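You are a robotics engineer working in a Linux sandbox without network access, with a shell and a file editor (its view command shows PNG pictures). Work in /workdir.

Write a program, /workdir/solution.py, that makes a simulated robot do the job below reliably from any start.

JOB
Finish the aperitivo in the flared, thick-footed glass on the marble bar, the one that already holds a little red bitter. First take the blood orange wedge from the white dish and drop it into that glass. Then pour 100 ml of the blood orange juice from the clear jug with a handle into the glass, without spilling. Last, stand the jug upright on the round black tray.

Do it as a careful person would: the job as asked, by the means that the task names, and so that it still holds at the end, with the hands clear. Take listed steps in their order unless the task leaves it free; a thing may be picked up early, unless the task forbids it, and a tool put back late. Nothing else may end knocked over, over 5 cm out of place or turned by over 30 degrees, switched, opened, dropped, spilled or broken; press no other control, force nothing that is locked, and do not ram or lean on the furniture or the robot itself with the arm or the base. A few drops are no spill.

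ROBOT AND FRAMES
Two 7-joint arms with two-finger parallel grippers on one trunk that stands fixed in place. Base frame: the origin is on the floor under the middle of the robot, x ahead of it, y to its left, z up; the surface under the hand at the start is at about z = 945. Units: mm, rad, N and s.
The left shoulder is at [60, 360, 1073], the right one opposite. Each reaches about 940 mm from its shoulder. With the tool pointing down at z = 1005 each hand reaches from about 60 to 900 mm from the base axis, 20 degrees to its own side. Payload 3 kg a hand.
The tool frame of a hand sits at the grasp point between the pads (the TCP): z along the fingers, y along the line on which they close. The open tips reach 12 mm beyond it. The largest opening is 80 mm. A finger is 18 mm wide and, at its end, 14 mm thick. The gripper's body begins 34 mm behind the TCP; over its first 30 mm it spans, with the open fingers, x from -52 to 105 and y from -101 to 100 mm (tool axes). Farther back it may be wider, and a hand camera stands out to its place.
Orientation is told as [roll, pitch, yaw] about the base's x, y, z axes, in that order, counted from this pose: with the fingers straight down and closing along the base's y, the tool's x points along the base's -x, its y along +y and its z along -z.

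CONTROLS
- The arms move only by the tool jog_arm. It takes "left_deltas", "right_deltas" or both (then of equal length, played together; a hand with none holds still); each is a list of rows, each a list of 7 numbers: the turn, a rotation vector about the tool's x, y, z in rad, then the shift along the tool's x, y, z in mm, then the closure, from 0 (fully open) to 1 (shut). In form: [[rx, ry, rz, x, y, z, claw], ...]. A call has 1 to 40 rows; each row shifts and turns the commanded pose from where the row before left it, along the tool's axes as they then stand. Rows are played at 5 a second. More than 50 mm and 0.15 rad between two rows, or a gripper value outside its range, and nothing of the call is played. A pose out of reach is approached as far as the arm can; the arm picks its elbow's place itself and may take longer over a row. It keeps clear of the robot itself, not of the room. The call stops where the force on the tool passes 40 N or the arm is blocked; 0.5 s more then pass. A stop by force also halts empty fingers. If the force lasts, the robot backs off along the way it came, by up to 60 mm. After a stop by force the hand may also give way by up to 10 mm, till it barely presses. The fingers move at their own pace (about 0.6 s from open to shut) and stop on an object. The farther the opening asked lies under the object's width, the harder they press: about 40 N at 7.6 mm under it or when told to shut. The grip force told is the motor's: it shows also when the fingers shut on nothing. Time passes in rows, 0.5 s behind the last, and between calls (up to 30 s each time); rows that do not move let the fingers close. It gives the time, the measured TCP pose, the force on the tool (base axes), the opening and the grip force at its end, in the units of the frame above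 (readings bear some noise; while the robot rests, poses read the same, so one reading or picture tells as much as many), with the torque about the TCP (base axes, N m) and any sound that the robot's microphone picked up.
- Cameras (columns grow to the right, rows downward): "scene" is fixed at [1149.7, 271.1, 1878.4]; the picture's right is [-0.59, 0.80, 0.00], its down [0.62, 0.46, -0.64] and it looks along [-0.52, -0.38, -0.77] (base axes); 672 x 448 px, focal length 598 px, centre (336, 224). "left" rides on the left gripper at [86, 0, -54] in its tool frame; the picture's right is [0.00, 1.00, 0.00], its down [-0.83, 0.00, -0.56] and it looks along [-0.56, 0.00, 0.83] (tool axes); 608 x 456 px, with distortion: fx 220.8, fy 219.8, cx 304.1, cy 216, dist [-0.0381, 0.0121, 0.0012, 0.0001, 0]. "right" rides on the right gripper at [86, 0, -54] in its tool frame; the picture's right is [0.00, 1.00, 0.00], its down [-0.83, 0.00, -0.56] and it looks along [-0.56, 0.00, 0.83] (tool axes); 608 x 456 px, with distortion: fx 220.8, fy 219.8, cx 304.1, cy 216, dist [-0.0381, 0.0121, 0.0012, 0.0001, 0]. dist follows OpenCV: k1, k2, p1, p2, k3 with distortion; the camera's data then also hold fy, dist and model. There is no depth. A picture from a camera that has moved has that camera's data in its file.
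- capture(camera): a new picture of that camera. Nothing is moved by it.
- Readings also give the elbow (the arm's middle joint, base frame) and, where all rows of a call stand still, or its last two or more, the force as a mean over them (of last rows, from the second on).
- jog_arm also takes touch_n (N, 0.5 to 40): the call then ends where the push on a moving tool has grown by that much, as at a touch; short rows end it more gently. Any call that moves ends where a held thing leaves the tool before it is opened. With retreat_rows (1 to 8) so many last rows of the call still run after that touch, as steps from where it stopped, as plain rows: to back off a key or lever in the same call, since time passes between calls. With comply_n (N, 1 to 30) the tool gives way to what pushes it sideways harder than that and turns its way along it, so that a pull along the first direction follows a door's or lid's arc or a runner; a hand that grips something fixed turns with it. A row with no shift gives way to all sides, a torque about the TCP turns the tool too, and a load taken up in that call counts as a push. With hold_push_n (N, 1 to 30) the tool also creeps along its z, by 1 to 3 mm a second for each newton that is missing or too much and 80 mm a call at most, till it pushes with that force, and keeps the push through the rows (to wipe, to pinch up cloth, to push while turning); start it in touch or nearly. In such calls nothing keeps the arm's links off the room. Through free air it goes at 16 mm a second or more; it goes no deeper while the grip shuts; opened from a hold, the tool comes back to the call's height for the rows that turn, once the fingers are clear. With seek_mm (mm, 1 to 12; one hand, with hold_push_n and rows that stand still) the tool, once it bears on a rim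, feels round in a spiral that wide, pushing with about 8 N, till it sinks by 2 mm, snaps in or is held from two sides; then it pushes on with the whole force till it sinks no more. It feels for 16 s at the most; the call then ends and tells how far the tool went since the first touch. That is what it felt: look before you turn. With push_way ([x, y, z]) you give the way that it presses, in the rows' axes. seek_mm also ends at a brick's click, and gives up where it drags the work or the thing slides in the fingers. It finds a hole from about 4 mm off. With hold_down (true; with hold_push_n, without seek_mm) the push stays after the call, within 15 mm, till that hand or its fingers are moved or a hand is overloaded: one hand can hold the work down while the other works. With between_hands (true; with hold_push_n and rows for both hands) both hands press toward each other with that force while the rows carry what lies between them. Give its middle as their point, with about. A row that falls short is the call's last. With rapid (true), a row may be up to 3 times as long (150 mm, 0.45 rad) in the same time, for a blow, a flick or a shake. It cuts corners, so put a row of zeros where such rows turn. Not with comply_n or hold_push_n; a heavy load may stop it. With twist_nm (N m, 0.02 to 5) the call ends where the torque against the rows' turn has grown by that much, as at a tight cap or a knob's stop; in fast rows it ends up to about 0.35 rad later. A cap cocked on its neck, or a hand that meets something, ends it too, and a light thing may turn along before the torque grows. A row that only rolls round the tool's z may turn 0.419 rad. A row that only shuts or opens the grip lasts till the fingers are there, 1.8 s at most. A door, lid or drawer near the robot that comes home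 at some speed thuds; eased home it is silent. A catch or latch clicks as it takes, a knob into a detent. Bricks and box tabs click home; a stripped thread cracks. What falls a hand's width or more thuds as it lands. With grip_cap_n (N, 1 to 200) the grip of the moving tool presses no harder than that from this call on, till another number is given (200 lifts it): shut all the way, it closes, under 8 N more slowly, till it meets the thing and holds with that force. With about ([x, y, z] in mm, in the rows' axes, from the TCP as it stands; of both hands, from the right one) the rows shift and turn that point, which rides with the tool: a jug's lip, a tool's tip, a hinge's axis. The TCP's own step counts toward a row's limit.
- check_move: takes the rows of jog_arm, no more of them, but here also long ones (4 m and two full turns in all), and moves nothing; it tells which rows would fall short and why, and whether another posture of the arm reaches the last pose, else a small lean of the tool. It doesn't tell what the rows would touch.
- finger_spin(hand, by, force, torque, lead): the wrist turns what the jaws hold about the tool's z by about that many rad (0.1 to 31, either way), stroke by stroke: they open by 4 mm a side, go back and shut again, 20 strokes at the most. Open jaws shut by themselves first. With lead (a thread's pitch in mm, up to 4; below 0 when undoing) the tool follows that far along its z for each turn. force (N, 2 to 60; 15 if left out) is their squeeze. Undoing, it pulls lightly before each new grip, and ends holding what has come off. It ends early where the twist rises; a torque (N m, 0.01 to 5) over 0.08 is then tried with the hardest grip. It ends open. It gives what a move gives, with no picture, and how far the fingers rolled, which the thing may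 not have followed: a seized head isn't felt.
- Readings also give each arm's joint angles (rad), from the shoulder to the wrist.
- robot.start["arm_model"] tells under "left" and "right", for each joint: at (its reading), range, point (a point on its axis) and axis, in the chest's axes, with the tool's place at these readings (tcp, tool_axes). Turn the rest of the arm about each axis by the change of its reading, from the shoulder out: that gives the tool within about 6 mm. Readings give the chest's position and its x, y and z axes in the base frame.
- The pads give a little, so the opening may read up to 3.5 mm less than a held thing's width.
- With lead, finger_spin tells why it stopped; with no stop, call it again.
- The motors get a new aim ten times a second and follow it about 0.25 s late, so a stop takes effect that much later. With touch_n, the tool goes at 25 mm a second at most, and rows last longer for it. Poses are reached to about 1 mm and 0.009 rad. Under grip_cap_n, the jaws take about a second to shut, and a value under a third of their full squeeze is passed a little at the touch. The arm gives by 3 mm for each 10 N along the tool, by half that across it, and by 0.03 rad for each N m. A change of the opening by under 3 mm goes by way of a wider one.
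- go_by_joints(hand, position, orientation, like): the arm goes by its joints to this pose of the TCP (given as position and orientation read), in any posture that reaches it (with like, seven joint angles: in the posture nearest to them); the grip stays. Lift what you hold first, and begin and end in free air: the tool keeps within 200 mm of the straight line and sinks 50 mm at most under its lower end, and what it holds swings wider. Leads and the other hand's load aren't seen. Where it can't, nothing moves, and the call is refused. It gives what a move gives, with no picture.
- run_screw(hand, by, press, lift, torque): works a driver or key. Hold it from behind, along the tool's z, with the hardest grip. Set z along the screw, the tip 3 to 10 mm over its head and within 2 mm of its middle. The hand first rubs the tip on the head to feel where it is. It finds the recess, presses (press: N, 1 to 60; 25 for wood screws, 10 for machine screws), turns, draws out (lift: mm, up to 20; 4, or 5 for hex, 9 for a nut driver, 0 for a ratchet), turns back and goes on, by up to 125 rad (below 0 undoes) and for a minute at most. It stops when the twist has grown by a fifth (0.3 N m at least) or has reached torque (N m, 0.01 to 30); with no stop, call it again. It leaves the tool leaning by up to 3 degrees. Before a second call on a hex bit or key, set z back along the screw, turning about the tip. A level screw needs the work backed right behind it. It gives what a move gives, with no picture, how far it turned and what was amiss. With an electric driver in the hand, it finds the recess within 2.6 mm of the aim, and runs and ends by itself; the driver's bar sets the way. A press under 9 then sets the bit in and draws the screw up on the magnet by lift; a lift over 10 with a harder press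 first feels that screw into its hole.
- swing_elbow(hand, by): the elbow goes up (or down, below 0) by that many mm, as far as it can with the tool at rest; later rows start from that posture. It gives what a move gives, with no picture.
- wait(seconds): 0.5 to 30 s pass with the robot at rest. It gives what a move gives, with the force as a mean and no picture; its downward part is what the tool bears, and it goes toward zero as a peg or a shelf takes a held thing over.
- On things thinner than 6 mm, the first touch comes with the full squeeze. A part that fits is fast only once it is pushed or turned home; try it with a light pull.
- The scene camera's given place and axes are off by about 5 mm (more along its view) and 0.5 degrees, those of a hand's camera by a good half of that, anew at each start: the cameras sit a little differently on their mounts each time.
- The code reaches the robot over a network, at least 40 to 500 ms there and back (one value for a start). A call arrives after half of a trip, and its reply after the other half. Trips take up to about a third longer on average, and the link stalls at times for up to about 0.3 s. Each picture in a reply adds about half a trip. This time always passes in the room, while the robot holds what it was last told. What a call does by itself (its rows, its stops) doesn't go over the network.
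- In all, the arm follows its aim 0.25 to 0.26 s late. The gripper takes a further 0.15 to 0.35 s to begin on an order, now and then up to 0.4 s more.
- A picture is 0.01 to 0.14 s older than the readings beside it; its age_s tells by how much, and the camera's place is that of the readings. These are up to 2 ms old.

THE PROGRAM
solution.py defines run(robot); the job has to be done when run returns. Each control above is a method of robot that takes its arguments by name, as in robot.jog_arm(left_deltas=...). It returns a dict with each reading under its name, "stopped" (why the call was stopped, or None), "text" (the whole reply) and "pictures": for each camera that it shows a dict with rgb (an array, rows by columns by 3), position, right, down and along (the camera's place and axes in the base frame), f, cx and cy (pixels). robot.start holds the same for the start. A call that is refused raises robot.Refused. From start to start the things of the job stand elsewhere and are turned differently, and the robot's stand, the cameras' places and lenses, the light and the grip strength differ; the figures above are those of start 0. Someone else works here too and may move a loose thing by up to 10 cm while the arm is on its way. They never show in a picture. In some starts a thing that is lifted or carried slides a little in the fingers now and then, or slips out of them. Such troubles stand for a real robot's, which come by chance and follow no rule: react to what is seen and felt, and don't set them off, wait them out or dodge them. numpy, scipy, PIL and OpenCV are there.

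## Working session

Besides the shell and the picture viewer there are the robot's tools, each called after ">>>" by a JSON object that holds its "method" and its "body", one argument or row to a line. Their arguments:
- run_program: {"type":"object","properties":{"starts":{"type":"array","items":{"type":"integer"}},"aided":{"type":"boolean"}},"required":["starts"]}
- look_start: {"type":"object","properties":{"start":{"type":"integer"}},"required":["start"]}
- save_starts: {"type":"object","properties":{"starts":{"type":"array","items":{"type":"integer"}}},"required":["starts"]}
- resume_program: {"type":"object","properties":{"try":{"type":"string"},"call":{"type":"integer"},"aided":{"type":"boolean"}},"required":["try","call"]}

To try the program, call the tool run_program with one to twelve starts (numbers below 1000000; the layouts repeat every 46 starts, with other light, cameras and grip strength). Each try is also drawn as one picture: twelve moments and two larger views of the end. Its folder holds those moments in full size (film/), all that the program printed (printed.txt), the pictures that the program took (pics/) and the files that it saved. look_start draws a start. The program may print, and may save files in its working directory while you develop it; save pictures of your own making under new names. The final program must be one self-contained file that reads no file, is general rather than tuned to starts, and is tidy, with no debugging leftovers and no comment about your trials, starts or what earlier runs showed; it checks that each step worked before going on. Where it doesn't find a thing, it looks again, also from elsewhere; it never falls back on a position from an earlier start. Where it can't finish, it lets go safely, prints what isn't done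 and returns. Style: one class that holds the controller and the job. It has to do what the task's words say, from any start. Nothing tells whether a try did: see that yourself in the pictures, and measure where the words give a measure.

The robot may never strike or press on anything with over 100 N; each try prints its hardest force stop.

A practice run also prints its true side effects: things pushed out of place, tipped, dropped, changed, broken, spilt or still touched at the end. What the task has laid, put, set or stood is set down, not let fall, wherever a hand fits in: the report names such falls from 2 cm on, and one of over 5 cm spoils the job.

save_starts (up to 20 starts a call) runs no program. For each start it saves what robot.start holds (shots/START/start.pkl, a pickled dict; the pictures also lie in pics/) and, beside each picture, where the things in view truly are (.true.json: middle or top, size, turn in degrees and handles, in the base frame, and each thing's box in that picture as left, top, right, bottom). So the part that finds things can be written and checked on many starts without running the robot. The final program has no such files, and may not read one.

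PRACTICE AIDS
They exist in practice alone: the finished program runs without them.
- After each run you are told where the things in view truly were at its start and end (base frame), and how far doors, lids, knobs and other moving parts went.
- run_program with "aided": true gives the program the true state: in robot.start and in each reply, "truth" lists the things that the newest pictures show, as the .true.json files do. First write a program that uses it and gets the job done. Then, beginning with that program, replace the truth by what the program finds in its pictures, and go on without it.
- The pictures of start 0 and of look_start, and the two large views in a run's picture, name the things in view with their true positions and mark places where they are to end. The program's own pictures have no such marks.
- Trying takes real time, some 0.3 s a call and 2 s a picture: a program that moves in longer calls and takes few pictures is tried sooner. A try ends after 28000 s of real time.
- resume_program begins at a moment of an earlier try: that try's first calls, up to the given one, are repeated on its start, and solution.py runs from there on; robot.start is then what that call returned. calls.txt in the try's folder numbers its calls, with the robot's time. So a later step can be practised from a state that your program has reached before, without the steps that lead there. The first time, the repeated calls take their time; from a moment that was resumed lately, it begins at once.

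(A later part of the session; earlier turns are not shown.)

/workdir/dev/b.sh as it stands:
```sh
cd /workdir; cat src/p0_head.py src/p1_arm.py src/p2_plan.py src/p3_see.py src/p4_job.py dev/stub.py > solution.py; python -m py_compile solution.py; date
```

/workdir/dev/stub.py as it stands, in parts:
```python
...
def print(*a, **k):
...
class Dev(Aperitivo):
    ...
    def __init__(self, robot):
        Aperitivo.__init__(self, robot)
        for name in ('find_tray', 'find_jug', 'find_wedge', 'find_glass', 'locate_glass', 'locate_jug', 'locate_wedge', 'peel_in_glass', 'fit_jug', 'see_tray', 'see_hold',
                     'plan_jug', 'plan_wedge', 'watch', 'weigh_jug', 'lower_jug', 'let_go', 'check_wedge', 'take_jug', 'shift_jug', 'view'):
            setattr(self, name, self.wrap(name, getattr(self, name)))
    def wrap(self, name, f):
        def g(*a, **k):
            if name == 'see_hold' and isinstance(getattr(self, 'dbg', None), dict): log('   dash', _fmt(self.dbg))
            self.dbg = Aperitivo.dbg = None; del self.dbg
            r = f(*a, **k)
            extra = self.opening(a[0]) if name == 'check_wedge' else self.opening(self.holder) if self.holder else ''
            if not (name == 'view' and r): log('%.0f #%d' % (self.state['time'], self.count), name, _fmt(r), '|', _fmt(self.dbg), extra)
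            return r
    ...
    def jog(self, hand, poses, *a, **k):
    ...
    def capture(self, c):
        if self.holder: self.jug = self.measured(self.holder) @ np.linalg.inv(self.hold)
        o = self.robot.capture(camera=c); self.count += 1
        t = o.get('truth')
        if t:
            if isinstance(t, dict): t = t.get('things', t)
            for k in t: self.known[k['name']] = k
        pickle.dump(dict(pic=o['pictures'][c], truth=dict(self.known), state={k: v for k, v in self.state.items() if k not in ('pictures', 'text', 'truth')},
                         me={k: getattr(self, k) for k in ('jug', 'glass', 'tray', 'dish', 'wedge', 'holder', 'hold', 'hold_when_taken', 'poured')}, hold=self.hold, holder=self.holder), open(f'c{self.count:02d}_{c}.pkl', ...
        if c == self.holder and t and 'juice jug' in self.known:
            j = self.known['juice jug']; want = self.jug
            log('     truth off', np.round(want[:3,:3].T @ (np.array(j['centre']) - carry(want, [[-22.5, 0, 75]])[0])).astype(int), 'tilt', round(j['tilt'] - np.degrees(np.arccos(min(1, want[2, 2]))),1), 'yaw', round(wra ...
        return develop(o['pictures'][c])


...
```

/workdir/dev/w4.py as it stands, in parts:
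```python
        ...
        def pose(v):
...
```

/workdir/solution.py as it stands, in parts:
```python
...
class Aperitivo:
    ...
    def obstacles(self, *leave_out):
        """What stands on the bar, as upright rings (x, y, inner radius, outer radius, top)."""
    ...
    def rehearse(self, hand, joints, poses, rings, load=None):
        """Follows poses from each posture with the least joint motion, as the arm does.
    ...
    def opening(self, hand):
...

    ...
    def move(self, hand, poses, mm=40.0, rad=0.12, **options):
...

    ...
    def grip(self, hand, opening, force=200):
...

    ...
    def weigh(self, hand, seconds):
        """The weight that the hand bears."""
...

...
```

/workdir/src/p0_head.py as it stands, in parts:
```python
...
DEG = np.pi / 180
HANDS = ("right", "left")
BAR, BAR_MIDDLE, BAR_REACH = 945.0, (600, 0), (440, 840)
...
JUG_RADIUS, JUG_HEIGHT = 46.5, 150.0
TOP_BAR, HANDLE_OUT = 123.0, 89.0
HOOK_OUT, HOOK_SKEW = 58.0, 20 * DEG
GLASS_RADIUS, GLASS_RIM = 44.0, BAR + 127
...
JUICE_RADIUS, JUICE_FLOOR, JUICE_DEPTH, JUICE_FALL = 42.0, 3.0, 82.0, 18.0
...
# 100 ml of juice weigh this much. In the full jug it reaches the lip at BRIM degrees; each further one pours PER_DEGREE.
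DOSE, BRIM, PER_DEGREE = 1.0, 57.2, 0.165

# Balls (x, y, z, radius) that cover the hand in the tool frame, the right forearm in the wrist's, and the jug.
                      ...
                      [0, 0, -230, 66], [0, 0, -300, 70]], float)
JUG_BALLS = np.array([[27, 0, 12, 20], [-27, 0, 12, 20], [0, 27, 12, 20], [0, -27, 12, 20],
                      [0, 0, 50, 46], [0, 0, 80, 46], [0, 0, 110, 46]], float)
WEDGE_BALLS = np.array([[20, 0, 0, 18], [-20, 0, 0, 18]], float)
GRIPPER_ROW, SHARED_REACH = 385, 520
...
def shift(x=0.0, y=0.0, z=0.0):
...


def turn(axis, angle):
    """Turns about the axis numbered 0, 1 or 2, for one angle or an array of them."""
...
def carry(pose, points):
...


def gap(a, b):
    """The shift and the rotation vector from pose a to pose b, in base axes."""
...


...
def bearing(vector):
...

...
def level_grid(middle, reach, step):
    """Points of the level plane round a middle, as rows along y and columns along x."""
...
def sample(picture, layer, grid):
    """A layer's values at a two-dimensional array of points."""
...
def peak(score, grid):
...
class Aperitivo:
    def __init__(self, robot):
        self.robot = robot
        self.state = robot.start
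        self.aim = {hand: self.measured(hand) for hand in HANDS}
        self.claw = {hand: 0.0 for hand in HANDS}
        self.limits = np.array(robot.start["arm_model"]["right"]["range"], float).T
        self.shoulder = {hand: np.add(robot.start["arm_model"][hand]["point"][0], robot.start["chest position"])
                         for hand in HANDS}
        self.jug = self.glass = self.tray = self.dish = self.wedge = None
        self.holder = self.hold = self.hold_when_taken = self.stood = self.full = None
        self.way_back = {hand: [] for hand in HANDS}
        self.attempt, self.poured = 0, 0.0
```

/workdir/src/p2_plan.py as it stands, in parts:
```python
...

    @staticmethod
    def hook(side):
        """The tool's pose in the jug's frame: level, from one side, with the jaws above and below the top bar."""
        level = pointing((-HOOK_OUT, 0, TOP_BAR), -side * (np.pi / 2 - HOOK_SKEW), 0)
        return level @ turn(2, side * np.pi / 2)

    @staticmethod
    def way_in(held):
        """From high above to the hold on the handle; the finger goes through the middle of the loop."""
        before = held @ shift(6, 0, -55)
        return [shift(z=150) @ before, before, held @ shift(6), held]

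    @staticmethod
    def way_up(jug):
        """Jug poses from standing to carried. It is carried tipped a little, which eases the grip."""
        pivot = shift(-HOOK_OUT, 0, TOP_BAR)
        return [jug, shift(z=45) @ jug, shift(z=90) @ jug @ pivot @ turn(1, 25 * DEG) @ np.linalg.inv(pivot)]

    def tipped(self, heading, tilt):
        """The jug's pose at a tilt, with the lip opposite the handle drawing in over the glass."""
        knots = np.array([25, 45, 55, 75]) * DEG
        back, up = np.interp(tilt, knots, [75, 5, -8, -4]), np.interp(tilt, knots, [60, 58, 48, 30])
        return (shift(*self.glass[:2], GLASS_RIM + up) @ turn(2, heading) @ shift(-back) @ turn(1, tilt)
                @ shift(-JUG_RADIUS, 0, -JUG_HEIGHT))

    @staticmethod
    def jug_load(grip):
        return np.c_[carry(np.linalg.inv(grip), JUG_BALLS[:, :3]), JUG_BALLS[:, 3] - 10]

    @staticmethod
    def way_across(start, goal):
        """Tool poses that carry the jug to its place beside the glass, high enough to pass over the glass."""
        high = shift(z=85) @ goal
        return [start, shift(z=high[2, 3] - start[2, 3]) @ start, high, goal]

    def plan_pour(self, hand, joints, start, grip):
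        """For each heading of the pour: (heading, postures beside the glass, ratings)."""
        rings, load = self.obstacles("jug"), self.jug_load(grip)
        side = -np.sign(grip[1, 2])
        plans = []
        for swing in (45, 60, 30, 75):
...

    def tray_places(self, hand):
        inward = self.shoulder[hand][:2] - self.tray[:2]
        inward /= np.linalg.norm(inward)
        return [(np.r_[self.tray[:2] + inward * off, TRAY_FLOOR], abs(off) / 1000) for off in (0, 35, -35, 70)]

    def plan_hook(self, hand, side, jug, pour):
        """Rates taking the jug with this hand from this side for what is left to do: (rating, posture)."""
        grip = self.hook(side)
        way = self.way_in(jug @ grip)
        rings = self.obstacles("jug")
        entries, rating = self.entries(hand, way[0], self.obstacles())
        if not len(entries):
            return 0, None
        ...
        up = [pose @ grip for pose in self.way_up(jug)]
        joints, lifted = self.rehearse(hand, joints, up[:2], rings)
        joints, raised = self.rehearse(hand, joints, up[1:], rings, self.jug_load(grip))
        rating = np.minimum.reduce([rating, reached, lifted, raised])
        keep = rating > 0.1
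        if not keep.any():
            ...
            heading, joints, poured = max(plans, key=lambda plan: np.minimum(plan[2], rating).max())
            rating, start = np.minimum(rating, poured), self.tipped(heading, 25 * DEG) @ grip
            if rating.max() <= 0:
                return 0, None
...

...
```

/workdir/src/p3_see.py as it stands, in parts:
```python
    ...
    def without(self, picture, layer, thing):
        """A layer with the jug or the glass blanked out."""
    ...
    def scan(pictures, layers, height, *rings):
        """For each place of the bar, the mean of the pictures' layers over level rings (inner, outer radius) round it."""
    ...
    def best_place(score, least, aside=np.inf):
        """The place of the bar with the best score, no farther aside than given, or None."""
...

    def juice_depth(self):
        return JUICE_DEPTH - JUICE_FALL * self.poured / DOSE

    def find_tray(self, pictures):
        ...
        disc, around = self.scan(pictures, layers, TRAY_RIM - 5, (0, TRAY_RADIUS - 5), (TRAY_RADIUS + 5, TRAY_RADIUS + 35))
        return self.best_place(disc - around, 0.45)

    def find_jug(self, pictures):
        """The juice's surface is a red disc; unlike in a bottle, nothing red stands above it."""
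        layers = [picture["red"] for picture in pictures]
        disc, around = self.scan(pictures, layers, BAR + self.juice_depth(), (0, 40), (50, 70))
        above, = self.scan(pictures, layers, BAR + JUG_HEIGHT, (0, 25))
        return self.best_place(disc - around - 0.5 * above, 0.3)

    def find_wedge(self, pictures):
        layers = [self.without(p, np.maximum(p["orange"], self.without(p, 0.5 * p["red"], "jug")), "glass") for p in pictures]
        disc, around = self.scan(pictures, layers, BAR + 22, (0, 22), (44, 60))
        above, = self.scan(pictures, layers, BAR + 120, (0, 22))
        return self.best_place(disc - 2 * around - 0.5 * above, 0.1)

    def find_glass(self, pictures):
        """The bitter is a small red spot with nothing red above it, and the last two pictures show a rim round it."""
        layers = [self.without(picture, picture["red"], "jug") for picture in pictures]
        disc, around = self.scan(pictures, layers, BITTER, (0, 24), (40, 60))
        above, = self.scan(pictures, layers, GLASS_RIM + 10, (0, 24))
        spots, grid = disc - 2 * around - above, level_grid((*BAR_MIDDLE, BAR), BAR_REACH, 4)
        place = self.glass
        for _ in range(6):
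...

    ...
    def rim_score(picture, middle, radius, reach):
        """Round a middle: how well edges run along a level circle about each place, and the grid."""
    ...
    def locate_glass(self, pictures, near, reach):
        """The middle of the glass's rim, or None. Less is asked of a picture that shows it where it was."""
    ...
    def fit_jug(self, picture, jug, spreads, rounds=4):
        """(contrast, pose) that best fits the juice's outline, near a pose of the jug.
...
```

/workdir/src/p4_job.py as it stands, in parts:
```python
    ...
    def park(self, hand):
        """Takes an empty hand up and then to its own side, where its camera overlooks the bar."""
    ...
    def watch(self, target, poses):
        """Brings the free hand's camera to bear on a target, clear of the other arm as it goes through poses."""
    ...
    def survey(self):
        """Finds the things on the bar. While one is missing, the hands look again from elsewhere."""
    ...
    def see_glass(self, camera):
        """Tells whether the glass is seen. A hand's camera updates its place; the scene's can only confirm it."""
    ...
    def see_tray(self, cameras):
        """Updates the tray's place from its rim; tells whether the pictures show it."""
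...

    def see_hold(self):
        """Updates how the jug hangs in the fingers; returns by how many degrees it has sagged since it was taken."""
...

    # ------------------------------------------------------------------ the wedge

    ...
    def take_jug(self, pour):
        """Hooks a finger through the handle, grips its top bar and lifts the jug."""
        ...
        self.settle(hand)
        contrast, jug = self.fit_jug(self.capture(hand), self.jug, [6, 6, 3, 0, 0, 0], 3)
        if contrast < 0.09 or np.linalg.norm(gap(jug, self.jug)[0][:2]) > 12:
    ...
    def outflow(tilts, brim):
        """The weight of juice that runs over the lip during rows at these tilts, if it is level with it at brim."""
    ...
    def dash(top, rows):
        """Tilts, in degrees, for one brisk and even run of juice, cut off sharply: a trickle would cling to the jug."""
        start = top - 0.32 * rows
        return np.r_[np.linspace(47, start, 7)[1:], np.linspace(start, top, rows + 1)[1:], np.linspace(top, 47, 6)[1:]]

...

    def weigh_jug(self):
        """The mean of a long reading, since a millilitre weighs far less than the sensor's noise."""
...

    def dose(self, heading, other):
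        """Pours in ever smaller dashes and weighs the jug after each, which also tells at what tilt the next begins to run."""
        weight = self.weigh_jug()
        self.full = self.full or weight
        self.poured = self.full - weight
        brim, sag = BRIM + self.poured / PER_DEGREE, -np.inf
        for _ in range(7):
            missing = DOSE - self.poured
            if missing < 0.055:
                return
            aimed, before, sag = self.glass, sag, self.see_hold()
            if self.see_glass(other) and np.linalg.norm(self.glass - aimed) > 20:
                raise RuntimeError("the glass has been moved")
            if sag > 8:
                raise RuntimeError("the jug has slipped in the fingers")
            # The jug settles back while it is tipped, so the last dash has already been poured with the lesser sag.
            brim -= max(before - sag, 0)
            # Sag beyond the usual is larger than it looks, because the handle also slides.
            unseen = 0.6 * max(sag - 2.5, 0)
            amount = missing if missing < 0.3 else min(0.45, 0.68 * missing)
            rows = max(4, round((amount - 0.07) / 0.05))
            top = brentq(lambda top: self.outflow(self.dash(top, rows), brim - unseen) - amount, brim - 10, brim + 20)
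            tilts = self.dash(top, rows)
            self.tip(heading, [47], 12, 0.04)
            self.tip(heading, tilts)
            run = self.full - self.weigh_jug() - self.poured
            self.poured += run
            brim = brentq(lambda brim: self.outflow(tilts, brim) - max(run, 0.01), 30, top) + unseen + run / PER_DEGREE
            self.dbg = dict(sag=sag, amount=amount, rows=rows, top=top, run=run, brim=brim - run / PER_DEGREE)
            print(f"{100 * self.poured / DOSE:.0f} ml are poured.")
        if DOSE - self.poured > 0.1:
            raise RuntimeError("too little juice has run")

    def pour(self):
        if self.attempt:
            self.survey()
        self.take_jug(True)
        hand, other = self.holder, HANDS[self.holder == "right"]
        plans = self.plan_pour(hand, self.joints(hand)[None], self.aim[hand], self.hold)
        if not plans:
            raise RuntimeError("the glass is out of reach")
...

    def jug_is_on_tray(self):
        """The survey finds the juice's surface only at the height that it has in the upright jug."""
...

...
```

```bash
cd /workdir; cp -r src src_022; python - <<'EOF'
import re
def sub(f, a, b, n=1):
    s = open(f).read()
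    assert s.count(a) >= 1, (f, a)
    if n == 1: assert s.count(a) == 1, (f, a, s.count(a))
    open(f, 'w').write(s.replace(a, b))
def between(f, a, z, b):
    s = open(f).read(); i = s.index(a); j = s.index(z, i)
    open(f, 'w').write(s[:i] + b + s[j:])

H, P, S, J = ('src/p0_head.py', 'src/p2_plan.py', 'src/p3_see.py', 'src/p4_job.py')
sub(H, 'TOP_BAR, HANDLE_OUT = 123.0, 89.0', 'TOP_BAR, HANDLE_OUT = 129.0, 89.0')
sub(H, 'DOSE, BRIM, PER_DEGREE = 1.0, 57.2, 0.165\n', '''DOSE, BRIM, PER_DEGREE = 1.0, 56.8, 0.165
# The tilts, in degrees, at which the jug hangs freely from the hook and at which it is carried.
HANGING, CARRIED = 47.0, 40.0
''')
between(H, 'JUG_BALLS =', 'WEDGE_BALLS', '''JUG_BALLS = np.array([[27, 0, 12, 10], [-27, 0, 12, 10], [0, 27, 12, 10], [0, -27, 12, 10],
                      [0, 0, 50, 36], [0, 0, 80, 36], [0, 0, 110, 36]], float)
ROLLING_BALLS = np.array([[38, 0, 40, 12], [0, 0, 75, 54], [0, 0, 110, 54], [25, 0, 135, 36]], float)
''')
sub(H, '''        self.holder = self.hold = self.hold_when_taken = self.stood = self.full = None
''', '''        self.holder = self.hold = self.felt = self.stood = self.full = None
''')
sub(H, 'self.attempt, self.poured = 0, 0.0', 'self.attempt, self.poured, self.doubt = 0, 0.0, 0.0')

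between(P, '    @staticmethod\n    def way_in', '    def tray_places', '''    @staticmethod
    def way_in(held):
        """From high above to the hold on the handle; the finger goes through the middle of the loop."""
        through = shift(z=-6) @ held @ shift(6)
        before = through @ shift(z=-55)
        return [shift(z=150) @ before, before, through, held @ shift(6), held]

    @staticmethod
    def way_up(jug):
        """Jug poses from standing to carried above the glass's rim.

        It is first rolled on its front edge till it nearly hangs, so that it can't swing far if the handle slides."""
        roll = [jug @ shift(JUG_RADIUS, 0, lift) @ turn(1, tilt * DEG) @ shift(-JUG_RADIUS)
                for tilt, lift in zip(np.linspace(0, CARRIED, 5), (0, 3, 4, 5, 5))]
        return [*roll, shift(z=GLASS_RIM + 20 - jug[2, 3]) @ roll[-1]]

    def tipped(self, heading, tilt):
        """The jug's pose at a tilt in degrees, with the lip opposite the handle drawing in over the glass."""
        knots = CARRIED, HANGING, 55, 75
        back, up = np.interp(tilt, knots, [22, 4, -8, -4]), np.interp(tilt, knots, [60, 57, 48, 30])
        return (shift(*self.glass[:2], GLASS_RIM + up) @ turn(2, heading) @ shift(-back) @ turn(1, tilt * DEG)
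                @ shift(-JUG_RADIUS, 0, -JUG_HEIGHT))

    def way_to_glass(self, heading):
        """Jug poses from above the glass's rim to the steepest that a pour takes."""
        tilts = [self.tipped(heading, tilt) for tilt in (CARRIED, HANGING, 55, 72)]
        return [shift(z=80) @ tilts[0], *tilts]

    @staticmethod
    def jug_load(grip, balls=JUG_BALLS):
        return np.c_[carry(np.linalg.inv(grip), balls[:, :3]), balls[:, 3]]

    def plan_pour(self, hand, joints, start, grip):
        """For each heading of the pour: (heading, postures above the glass, ratings)."""
        rings, load = self.obstacles("jug"), self.jug_load(grip)
        side = -np.sign(grip[1, 2])
        plans = []
        for swing in (45, 60, 30, 75):
            heading = bearing(self.glass[:2] - self.shoulder[hand][:2]) + side * swing * DEG
            way = [pose @ grip for pose in self.way_to_glass(heading)]
            ready, rating = self.rehearse(hand, joints, [start, way[0]], rings, load)
            if rating.max() > 0:
                plans.append((heading, ready, np.minimum(rating, self.rehearse(hand, ready, way, rings, load)[1])))
        return plans

    def plan_landing(self, hand, joints, start, grip, places):
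        """The best (rating, jug pose) for standing the jug at one of the places, and each posture's best rating."""
        rings, load = self.obstacles("jug"), self.jug_load(grip, ROLLING_BALLS)
        side = -np.sign(grip[1, 2])
        best, ratings = (0, None), np.zeros(len(joints))
        for place, handicap in places:
            for swing in (30, 0, 60, -30, 120, 150):
                jug = shift(*place) @ turn(2, bearing(place - self.shoulder[hand]) + side * swing * DEG)
                down = [pose @ grip for pose in self.way_up(jug)[::-1]]
                there, rating = self.rehearse(hand, joints, [start, *down], rings, load)
                if rating.max() > handicap:
                    out = self.rehearse(hand, there, self.way_in(down[-1])[::-1], rings)[1]
                    rating = np.minimum(rating, out) - handicap
                    ratings = np.maximum(ratings, rating)
                    if rating.max() > best[0]:
                        best = rating.max(), jug
                if ratings.min() > 0.45 or best[0] > 0.6:
                    return best, ratings
            if best[0] > 0.35:
                break
        return best, ratings

''')
sub(P, '''        joints, lifted = self.rehearse(hand, joints, up[:2], rings)
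        joints, raised = self.rehearse(hand, joints, up[1:], rings, self.jug_load(grip))
        rating = np.minimum.reduce([rating, reached, lifted, raised])
''', '''        joints, lifted = self.rehearse(hand, joints, up, rings, self.jug_load(grip, ROLLING_BALLS))
        rating = np.minimum.reduce([rating, reached, lifted])
''')
sub(P, 'self.tipped(heading, 25 * DEG) @ grip\n', 'self.way_to_glass(heading)[0] @ grip\n')

between(S, '    def find_jug', '    def find_glass', '''    def find_jug(self, pictures):
        """The juice's surface is a red disc with nothing red above it, and two pictures show a rim over it."""
        layers = [picture["red"] for picture in pictures]
        disc, around = self.scan(pictures, layers, BAR + self.juice_depth(), (0, 40), (50, 70))
        above, = self.scan(pictures, layers, BAR + JUG_HEIGHT, (0, 25))
        for place in self.best_places(disc - around - 0.5 * above, 0.25, 4):
            rims = [self.rim_score(picture, place + (0, 0, JUG_HEIGHT), JUG_RADIUS, 20)[0] for picture in pictures]
            self.dbg = Aperitivo.dbg, np.sort([ndimage.maximum_filter(rim, 13) for rim in rims], 0)[-2:].mean(0).max()
            if np.sort([ndimage.maximum_filter(rim, 13) for rim in rims], 0)[-2:].mean(0).max() > 0.33:
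                return place
        return None

    def find_wedge(self, pictures):
        """The peel is the one orange spot that lies low on the bar."""
        layers = [self.without(picture, picture["orange"], "glass") for picture in pictures]
        disc, around = self.scan(pictures, layers, BAR + 22, (0, 22), (44, 60))
        above, = self.scan(pictures, layers, BAR + 120, (0, 22))
        return next(self.best_places(disc - 2 * around - 0.5 * above, 0.13), None)

''')
between(S, '    @staticmethod\n    def best_place', '    def juice_depth', '''    @staticmethod
    def best_places(score, least, count=1, aside=np.inf):
        """Yields the places of the bar with the best scores, no farther aside than given."""
        grid = level_grid((*BAR_MIDDLE, BAR), BAR_REACH, 4)
        score = score * (np.abs(grid[..., 1]) < aside)
        for _ in range(count):
            best, place = peak(score, grid)
            Aperitivo.dbg = best
            if best > least:
                yield place
            score[np.linalg.norm(grid - place, axis=2) < 50] = 0

''')
sub(S, 'return self.best_place(disc - around, 0.45)', 'return next(self.best_places(disc - around, 0.45), None)')
between(S, '        spots, grid = disc - 2', '    @staticmethod\n    def rim_score', '''        guesses = [] if self.glass is None else [(self.glass, 120)]
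        guesses += [(place, 50) for place in self.best_places(disc - 2 * around - above, 0.02, 5, SHARED_REACH)]
        for place, reach in guesses:
            glass = self.locate_glass(pictures[-2:], place, reach)
            if glass is not None:
                return glass
        return None

''')
s = open(S).read(); i = s.index('    @staticmethod\n    def juice_fit')
open(S, 'w').write(s[:i] + '''    def jug_is_in_place(self, picture):
        """Whether a picture from aside shows the juice's sides and bottom edge about where they are expected."""
        eye = carry(np.linalg.inv(self.jug), [picture["position"]])[0]
        half = np.arccos(JUICE_RADIUS / np.hypot(*eye[:2]))
        sides = np.linspace(JUICE_FLOOR + 3, 52, 24)
        angles = bearing(eye) + half * np.r_[np.linspace(-1, 1, 60), np.repeat([-1, 1], len(sides))]
        heights = np.r_[np.full(60, JUICE_FLOOR), sides, sides]
        nudges = np.array(list(itertools.product(range(-18, 19), range(-18, 19), range(-4, 5))))
        inside, outside = (sample(picture, picture["tint"], carry(self.jug, nudges[:, None] + np.c_[
            (JUICE_RADIUS + off) * np.cos(angles), (JUICE_RADIUS + off) * np.sin(angles),
            heights - off * (heights == JUICE_FLOOR)])) for off in (-1.2, 1.2))
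        contrast = np.clip(inside - outside, -0.1, 0.25).mean(1)
        best = (contrast * (1 - 0.02 * ((nudges / (6, 6, 3)) ** 2).sum(1))).argmax()
        self.dbg = contrast[best], nudges[best]
        return contrast[best] > 0.09 and np.hypot(*nudges[best, :2]) < 12
''')

between(J, '    def see_hold', '    # ------------------------------------------------------------------ the wedge', '')
between(J, '        contrast, jug = self.fit_jug(self.capture(hand), self.jug, [6', '    @staticmethod\n    def outflow', '''        if not self.jug_is_in_place(self.capture(hand)):
            raise RuntimeError("the jug is no longer where it was")
        aside = shift((0, -3, 3)[self.attempt % 3])
        self.move(hand, [pose @ aside for pose in way[1:4]], mm=10, touch_n=4)
        self.jog(hand, way[4:], mm=2, touch_n=3)
        self.grip(hand, 0)
        if not 9 < self.opening(hand) < 16:
            raise RuntimeError("the handle is not in the fingers")
        self.holder, self.hold, self.stood = hand, np.linalg.inv(self.jug) @ self.aim[hand], self.jug
        self.felt, self.doubt = self.opening(hand), 0.0
        _, *roll, high = (pose @ self.hold for pose in self.way_up(self.jug))
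        self.move(hand, roll, mm=8, rad=0.04)
        self.move(hand, [shift(z=25) @ roll[-1]], mm=6)
        if self.weigh(hand, 1) < 4:
            raise RuntimeError("the jug has not come up")
        self.move(hand, [high], mm=12)

    def swing_hold(self, degrees):
        """Takes the jug to hang that much farther forward in the fingers."""
        self.hold = shift(-HOOK_OUT, 0, TOP_BAR) @ turn(1, -degrees * DEG) @ shift(HOOK_OUT, 0, -TOP_BAR) @ self.hold

    def feel_hold(self):
        """A changed opening tells that the handle has slid, which lets the jug swing toward the tilt at which it hangs."""
        hand = self.holder
        if not 9 < self.opening(hand) < 16:
            raise RuntimeError("the handle has slipped off the pads")
        if abs(self.opening(hand) - self.felt) > 0.45:
            print("The jug has slid in the fingers.")
            tilt = np.arccos((self.aim[hand] @ np.linalg.inv(self.hold))[2, 2]) / DEG
            self.swing_hold(0.6 * (HANGING - tilt))
            self.felt, self.doubt = self.opening(hand), 6.0

    def lower_jug(self, jug):
        """Lowers the carried jug till its front edge meets something; tells whether that is the footing of this pose."""
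        hand, edge = self.holder, self.way_up(jug)[-2] @ self.hold
        touched = (self.jog(hand, [shift(z=35) @ edge], mm=12)
                   or self.jog(hand, [shift(z=-20) @ edge], mm=2, touch_n=4))
        self.dbg = touched, (self.aim[hand] - edge)[2, 3]
        return bool(touched) and (self.aim[hand] - edge)[2, 3] < 8 + self.doubt

    def release_jug(self, jug):
        """Rolls the jug from its front edge into this standing pose and draws the fingers out of the handle."""
        hand = self.holder
        standing, *roll, _ = (pose @ self.hold for pose in self.way_up(jug))
        roll = [pose for pose in roll[::-1] if pose[2, 3] < self.aim[hand][2, 3] + 8]
        self.jog(hand, [*roll, shift(z=3) @ standing], mm=8, rad=0.04)
        self.jog(hand, [shift(z=-8) @ standing], mm=2, touch_n=6)
        self.jog(hand, [shift(z=-1) @ self.aim[hand]])
        self.grip(hand, 38)
        self.jug, self.holder = jug, None
        way = self.way_in(self.aim[hand])[::-1]
        self.move(hand, way[1:-1], mm=10)
        self.move(hand, way[-1:])
        self.park(hand)

    def put_jug_back(self):
        hand = self.holder
        *_, edge, high = (pose @ self.hold for pose in self.way_up(self.stood))
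        way = gap(self.aim[hand], high)[0]
        if self.aim[hand][2, 3] > edge[2, 3] + 10:
            self.move(hand, [shift(z=way[2]) @ self.aim[hand], high], mm=14, rad=0.06)
            self.lower_jug(self.stood)
        self.release_jug(self.stood)

''')
between(J, '        return np.r_[np.linspace(47', '    def weigh_jug', '''        legs = np.linspace(HANGING, start, 7), np.linspace(start, top, rows + 1), np.linspace(top, HANGING, 6)
        return np.concatenate([leg[1:] for leg in legs])

    def tip(self, heading, tilts, mm=40, rad=0.12):
        self.move(self.holder, [self.tipped(heading, tilt) @ self.hold for tilt in tilts], mm, rad)

''')
between(J, '    def dose', '    def jug_is_on_tray', '''    def dose(self, heading, other):
        """Pours in ever smaller dashes and weighs the jug after each, which also tells how it hangs in the fingers."""
        weight = self.weigh_jug()
        self.full = self.full or weight
        self.poured = self.full - weight
        for _ in range(12):
            missing, aimed = DOSE - self.poured, self.glass
            if missing < 0.055:
                return
            if self.see_glass(other) and np.linalg.norm(self.glass - aimed) > 20:
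                raise RuntimeError("the glass has been moved")
            self.tip(heading, [HANGING], 12, 0.04)
            self.feel_hold()
            amount = missing if missing < 0.3 else min(0.45, 0.68 * missing)
            rows, brim = max(4, round((amount - 0.07) / 0.05)), BRIM + self.poured / PER_DEGREE
            top = brentq(lambda top: self.outflow(self.dash(top, rows), brim - self.doubt) - amount, HANGING, 90)
            tilts = self.dash(top, rows)
            self.tip(heading, tilts)
            run = self.full - self.weigh_jug() - self.poured
            found = brentq(lambda brim: self.outflow(tilts, brim) - max(run, 0.01), 0, top)
            self.swing_hold(brim - found)
            self.poured, self.doubt = self.poured + run, 0.0
            self.dbg = dict(amount=amount, rows=rows, top=top, run=run, sag=brim - found)
            print(f"{100 * self.poured / DOSE:.0f} ml are poured.")
        if DOSE - self.poured > 0.1:
            raise RuntimeError("too little juice has run")

    def pour(self):
        if self.attempt:
            self.survey()
        self.take_jug(True)
        self.feel_hold()
        hand, other = self.holder, HANDS[self.holder == "right"]
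        plans = self.plan_pour(hand, self.joints(hand)[None], self.aim[hand], self.hold)
        if not plans:
            raise RuntimeError("the glass is out of reach")
        heading, planned = max(plans, key=lambda plan: plan[2].max())[0], self.glass
        high, *tilts = (pose @ self.hold for pose in self.way_to_glass(heading))
        self.move(hand, [high], mm=14, rad=0.06)
        self.watch(self.glass, [tilts[0], tilts[-1], tilts[1]])
        seen = self.see_glass(other)
        if not seen:
            self.jog(hand, [shift(-140 * np.cos(heading), -140 * np.sin(heading)) @ high], mm=14)
            seen = self.see_glass(other)
            self.move(hand, [high], mm=14)
        if not seen or np.linalg.norm(self.glass - planned) > 30:
            raise RuntimeError("the glass is no longer where it was")
        self.feel_hold()
        try:
            self.tip(heading, [CARRIED], 14, 0.06)
            self.feel_hold()
            self.tip(heading, [HANGING], 12, 0.04)
            self.dose(heading, other)
        finally:
            self.jog(hand, [pose @ self.hold for pose in self.way_to_glass(heading)[1::-1]], 12, 0.05)
        self.park(other)

    def stand_on_tray(self):
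        hand, other = self.holder, HANDS[self.holder == "right"]
        for _ in range(4):
            if not self.see_tray(("scene", *HANDS)):
                self.watch(self.tray, [self.aim[hand]])
                seen = self.see_tray(("scene", *HANDS))
                self.park(other)
                if not seen:
                    raise RuntimeError("the tray is no longer where it was")
            planned = self.tray
            (_, jug), _ = self.plan_landing(hand, self.joints(hand)[None], self.aim[hand], self.hold, self.tray_places(hand))
            if jug is None:
                raise RuntimeError("the tray is out of reach")
            self.move(hand, [self.way_up(jug)[-1] @ self.hold], mm=14, rad=0.06)
            self.feel_hold()
            if self.see_tray(("scene", *HANDS)) and np.linalg.norm((self.tray - planned)[:2]) < 25 and self.lower_jug(jug):
                return self.release_jug(jug)
            self.move(hand, [self.way_up(jug)[-1] @ self.hold], mm=12)
        raise RuntimeError("the jug finds no footing on the tray")

''')
D = 'dev/stub.py'
sub(D, "'fit_jug', 'see_tray', 'see_hold',", "'jug_is_in_place', 'see_tray', 'feel_hold', 'release_jug',")
sub(D, "if name == 'see_hold' and isinstance", "if name == 'locate_glass' and isinstance")
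sub(D, "'hold_when_taken', ", "")
EOF
sh dev/b.sh; grep -n "best_place(\|see_hold\|fit_jug\|way_across\|TOP_BAR" solution.py
```

```text
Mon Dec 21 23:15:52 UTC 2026
22:TOP_BAR, HANDLE_OUT = 129.0, 89.0
359:        level = pointing((-HOOK_OUT, 0, TOP_BAR), -side * (np.pi / 2 - HOOK_SKEW), 0)
724:        bar = [light(poses, [(-x, y, TOP_BAR - JUG_HEIGHT) for x in range(58, 84, 2)]) for y in (-9, -5, 5, 9)]
1017:        self.hold = shift(-HOOK_OUT, 0, TOP_BAR) @ turn(1, -degrees * DEG) @ shift(HOOK_OUT, 0, -TOP_BAR) @ self.hold
```

```bash
cd /workdir; ls src src_022; sed -n '/def take_jug/,/def jug_is_on_tray/p' src/p4_job.py; sed -n '/def best_places/,/def rim_score/p' src/p3_see.py
```

```text
src:
p0_head.py
p1_arm.py
p2_plan.py
p3_see.py
p4_job.py

src_022:
p0_head.py
p1_arm.py
p2_plan.py
p3_see.py
p4_job.py
    def take_jug(self, pour):
        """Hooks a finger through the handle, grips its top bar and lifts the jug."""
        for enough in (0.35, 0.22, 0.15, 0.1):
            self.see_jug()
            hand, side, posture, shifting = self.plan_jug(pour, enough)
            if not shifting:
                break
            self.shift_jug(shifting)
        else:
            raise RuntimeError("the jug can't be brought to where its handle is in reach")
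        grip = self.hook(side)
        way = self.way_in(self.jug @ grip)
        self.grip(hand, 38)
        self.travel(hand, way[0], posture)
        self.move(hand, way[1:2], mm=10, touch_n=8)
        self.settle(hand)
        if not self.jug_is_in_place(self.capture(hand)):
            raise RuntimeError("the jug is no longer where it was")
        aside = shift((0, -3, 3)[self.attempt % 3])
        self.move(hand, [pose @ aside for pose in way[1:4]], mm=10, touch_n=4)
        self.jog(hand, way[4:], mm=2, touch_n=3)
        self.grip(hand, 0)
        if not 9 < self.opening(hand) < 16:
            raise RuntimeError("the handle is not in the fingers")
        self.holder, self.hold, self.stood = hand, np.linalg.inv(self.jug) @ self.aim[hand], self.jug
        self.felt, self.doubt = self.opening(hand), 0.0
        _, *roll, high = (pose @ self.hold for pose in self.way_up(self.jug))
        self.move(hand, roll, mm=8, rad=0.04)
        self.move(hand, [shift(z=25) @ roll[-1]], mm=6)
        if self.weigh(hand, 1) < 4:
            raise RuntimeError("the jug has not come up")
        self.move(hand, [high], mm=12)

    def swing_hold(self, degrees):
        """Takes the jug to hang that much farther forward in the fingers."""
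        self.hold = shift(-HOOK_OUT, 0, TOP_BAR) @ turn(1, -degrees * DEG) @ shift(HOOK_OUT, 0, -TOP_BAR) @ self.hold

    def feel_hold(self):
        """A changed opening tells that the handle has slid, which lets the jug swing toward the tilt at which it hangs."""
        hand = self.holder
        if not 9 < self.opening(hand) < 16:
            raise RuntimeError("the handle has slipped off the pads")
        if abs(self.opening(hand) - self.felt) > 0.45:
            print("The jug has slid in the fingers.")
            tilt = np.arccos((self.aim[hand] @ np.linalg.inv(self.hold))[2, 2]) / DEG
            self.swing_hold(0.6 * (HANGING - tilt))
            self.felt, self.doubt = self.opening(hand), 6.0

    def lower_jug(self, jug):
        """Lowers the carried jug till its front edge meets something; tells whether that is the footing of this pose."""
        hand, edge = self.holder, self.way_up(jug)[-2] @ self.hold
        touched = (self.jog(hand, [shift(z=35) @ edge], mm=12)
                   or self.jog(hand, [shift(z=-20) @ edge], mm=2, touch_n=4))
        self.dbg = touched, (self.aim[hand] - edge)[2, 3]
        return bool(touched) and (self.aim[hand] - edge)[2, 3] < 8 + self.doubt

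    def release_jug(self, jug):
        """Rolls the jug from its front edge into this standing pose and draws the fingers out of the handle."""
        hand = self.holder
        standing, *roll, _ = (pose @ self.hold for pose in self.way_up(jug))
        roll = [pose for pose in roll[::-1] if pose[2, 3] < self.aim[hand][2, 3] + 8]
        self.jog(hand, [*roll, shift(z=3) @ standing], mm=8, rad=0.04)
        self.jog(hand, [shift(z=-8) @ standing], mm=2, touch_n=6)
        self.jog(hand, [shift(z=-1) @ self.aim[hand]])
        self.grip(hand, 38)
        self.jug, self.holder = jug, None
        way = self.way_in(self.aim[hand])[::-1]
        self.move(hand, way[1:-1], mm=10)
        self.move(hand, way[-1:])
        self.park(hand)

    def put_jug_back(self):
        hand = self.holder
        *_, edge, high = (pose @ self.hold for pose in self.way_up(self.stood))
        way = gap(self.aim[hand], high)[0]
        if self.aim[hand][2, 3] > edge[2, 3] + 10:
            self.move(hand, [shift(z=way[2]) @ self.aim[hand], high], mm=14, rad=0.06)
            self.lower_jug(self.stood)
        self.release_jug(self.stood)

    @staticmethod
    def outflow(tilts, brim):
        """The weight of juice that runs over the lip during rows at these tilts, if it is level with it at brim."""
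        run, tilt = 0.0, tilts[0]
        for aim in np.interp(np.arange(0, len(tilts), 0.1), np.arange(len(tilts)), tilts):
            tilt += 0.2 * (aim - tilt)
            run += 0.016 * max(PER_DEGREE * (tilt - brim) - run, 0) ** 2
        return run

    @staticmethod
    def dash(top, rows):
        """Tilts, in degrees, for one brisk and even run of juice, cut off sharply: a trickle would cling to the jug."""
        start = top - 0.32 * rows
        legs = np.linspace(HANGING, start, 7), np.linspace(start, top, rows + 1), np.linspace(top, HANGING, 6)
        return np.concatenate([leg[1:] for leg in legs])

    def tip(self, heading, tilts, mm=40, rad=0.12):
        self.move(self.holder, [self.tipped(heading, tilt) @ self.hold for tilt in tilts], mm, rad)

    def weigh_jug(self):
        """The mean of a long reading, since a millilitre weighs far less than the sensor's noise."""
        self.weigh(self.holder, 0.5)
        return np.mean([self.weigh(self.holder, 25) for _ in range(2)])

    def dose(self, heading, other):
        """Pours in ever smaller dashes and weighs the jug after each, which also tells how it hangs in the fingers."""
        weight = self.weigh_jug()
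        self.full = self.full or weight
        self.poured = self.full - weight
        for _ in range(12):
            missing, aimed = DOSE - self.poured, self.glass
            if missing < 0.055:
                return
            if self.see_glass(other) and np.linalg.norm(self.glass - aimed) > 20:
                raise RuntimeError("the glass has been moved")
            self.tip(heading, [HANGING], 12, 0.04)
            self.feel_hold()
            amount = missing if missing < 0.3 else min(0.45, 0.68 * missing)
            rows, brim = max(4, round((amount - 0.07) / 0.05)), BRIM + self.poured / PER_DEGREE
            top = brentq(lambda top: self.outflow(self.dash(top, rows), brim - self.doubt) - amount, HANGING, 90)
            tilts = self.dash(top, rows)
            self.tip(heading, tilts)
            run = self.full - self.weigh_jug() - self.poured
            found = brentq(lambda brim: self.outflow(tilts, brim) - max(run, 0.01), 0, top)
            self.swing_hold(brim - found)
            self.poured, self.doubt = self.poured + run, 0.0
            self.dbg = dict(amount=amount, rows=rows, top=top, run=run, sag=brim - found)
            print(f"{100 * self.poured / DOSE:.0f} ml are poured.")
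        if DOSE - self.poured > 0.1:
            raise RuntimeError("too little juice has run")

    def pour(self):
        if self.attempt:
            self.survey()
        self.take_jug(True)
        self.feel_hold()
        hand, other = self.holder, HANDS[self.holder == "right"]
        plans = self.plan_pour(hand, self.joints(hand)[None], self.aim[hand], self.hold)
        if not plans:
            raise RuntimeError("the glass is out of reach")
        heading, planned = max(plans, key=lambda plan: plan[2].max())[0], self.glass
        high, *tilts = (pose @ self.hold for pose in self.way_to_glass(heading))
        self.move(hand, [high], mm=14, rad=0.06)
        self.watch(self.glass, [tilts[0], tilts[-1], tilts[1]])
        seen = self.see_glass(other)
        if not seen:
            self.jog(hand, [shift(-140 * np.cos(heading), -140 * np.sin(heading)) @ high], mm=14)
            seen = self.see_glass(other)
            self.move(hand, [high], mm=14)
        if not seen or np.linalg.norm(self.glass - planned) > 30:
            raise RuntimeError("the glass is no longer where it was")
        self.feel_hold()
        try:
            self.tip(heading, [CARRIED], 14, 0.06)
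            self.feel_hold()
            self.tip(heading, [HANGING], 12, 0.04)
            self.dose(heading, other)
        finally:
            self.jog(hand, [pose @ self.hold for pose in self.way_to_glass(heading)[1::-1]], 12, 0.05)
        self.park(other)

    def stand_on_tray(self):
        hand, other = self.holder, HANDS[self.holder == "right"]
        for _ in range(4):
            if not self.see_tray(("scene", *HANDS)):
                self.watch(self.tray, [self.aim[hand]])
                seen = self.see_tray(("scene", *HANDS))
                self.park(other)
                if not seen:
                    raise RuntimeError("the tray is no longer where it was")
            planned = self.tray
            (_, jug), _ = self.plan_landing(hand, self.joints(hand)[None], self.aim[hand], self.hold, self.tray_places(hand))
            if jug is None:
                raise RuntimeError("the tray is out of reach")
            self.move(hand, [self.way_up(jug)[-1] @ self.hold], mm=14, rad=0.06)
            self.feel_hold()
            if self.see_tray(("scene", *HANDS)) and np.linalg.norm((self.tray - planned)[:2]) < 25 and self.lower_jug(jug):
                return self.release_jug(jug)
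            self.move(hand, [self.way_up(jug)[-1] @ self.hold], mm=12)
        raise RuntimeError("the jug finds no footing on the tray")

    def jug_is_on_tray(self):
    def best_places(score, least, count=1, aside=np.inf):
        """Yields the places of the bar with the best scores, no farther aside than given."""
        grid = level_grid((*BAR_MIDDLE, BAR), BAR_REACH, 4)
        score = score * (np.abs(grid[..., 1]) < aside)
        for _ in range(count):
            best, place = peak(score, grid)
            Aperitivo.dbg = best
            if best > least:
                yield place
            score[np.linalg.norm(grid - place, axis=2) < 50] = 0

    def juice_depth(self):
        return JUICE_DEPTH - JUICE_FALL * self.poured / DOSE

    def find_tray(self, pictures):
        layers = [picture["dark"] for picture in pictures]
        disc, around = self.scan(pictures, layers, TRAY_RIM - 5, (0, TRAY_RADIUS - 5), (TRAY_RADIUS + 5, TRAY_RADIUS + 35))
        return next(self.best_places(disc - around, 0.45), None)

    def find_jug(self, pictures):
        """The juice's surface is a red disc with nothing red above it, and two pictures show a rim over it."""
        layers = [picture["red"] for picture in pictures]
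        disc, around = self.scan(pictures, layers, BAR + self.juice_depth(), (0, 40), (50, 70))
        above, = self.scan(pictures, layers, BAR + JUG_HEIGHT, (0, 25))
        for place in self.best_places(disc - around - 0.5 * above, 0.25, 4):
            rims = [self.rim_score(picture, place + (0, 0, JUG_HEIGHT), JUG_RADIUS, 20)[0] for picture in pictures]
            self.dbg = Aperitivo.dbg, np.sort([ndimage.maximum_filter(rim, 13) for rim in rims], 0)[-2:].mean(0).max()
            if np.sort([ndimage.maximum_filter(rim, 13) for rim in rims], 0)[-2:].mean(0).max() > 0.33:
                return place
        return None

    def find_wedge(self, pictures):
        """The peel is the one orange spot that lies low on the bar."""
        layers = [self.without(picture, picture["orange"], "glass") for picture in pictures]
        disc, around = self.scan(pictures, layers, BAR + 22, (0, 22), (44, 60))
        above, = self.scan(pictures, layers, BAR + 120, (0, 22))
        return next(self.best_places(disc - 2 * around - 0.5 * above, 0.13), None)

    def find_glass(self, pictures):
        """The bitter is a small red spot with nothing red above it, and the last two pictures show a rim round it."""
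        layers = [self.without(picture, picture["red"], "jug") for picture in pictures]
        disc, around = self.scan(pictures, layers, BITTER, (0, 24), (40, 60))
        above, = self.scan(pictures, layers, GLASS_RIM + 10, (0, 24))
        guesses = [] if self.glass is None else [(self.glass, 120)]
        guesses += [(place, 50) for place in self.best_places(disc - 2 * around - above, 0.02, 5, SHARED_REACH)]
        for place, reach in guesses:
            glass = self.locate_glass(pictures[-2:], place, reach)
            if glass is not None:
                return glass
        return None

    @staticmethod
    def rim_score(picture, middle, radius, reach):
```

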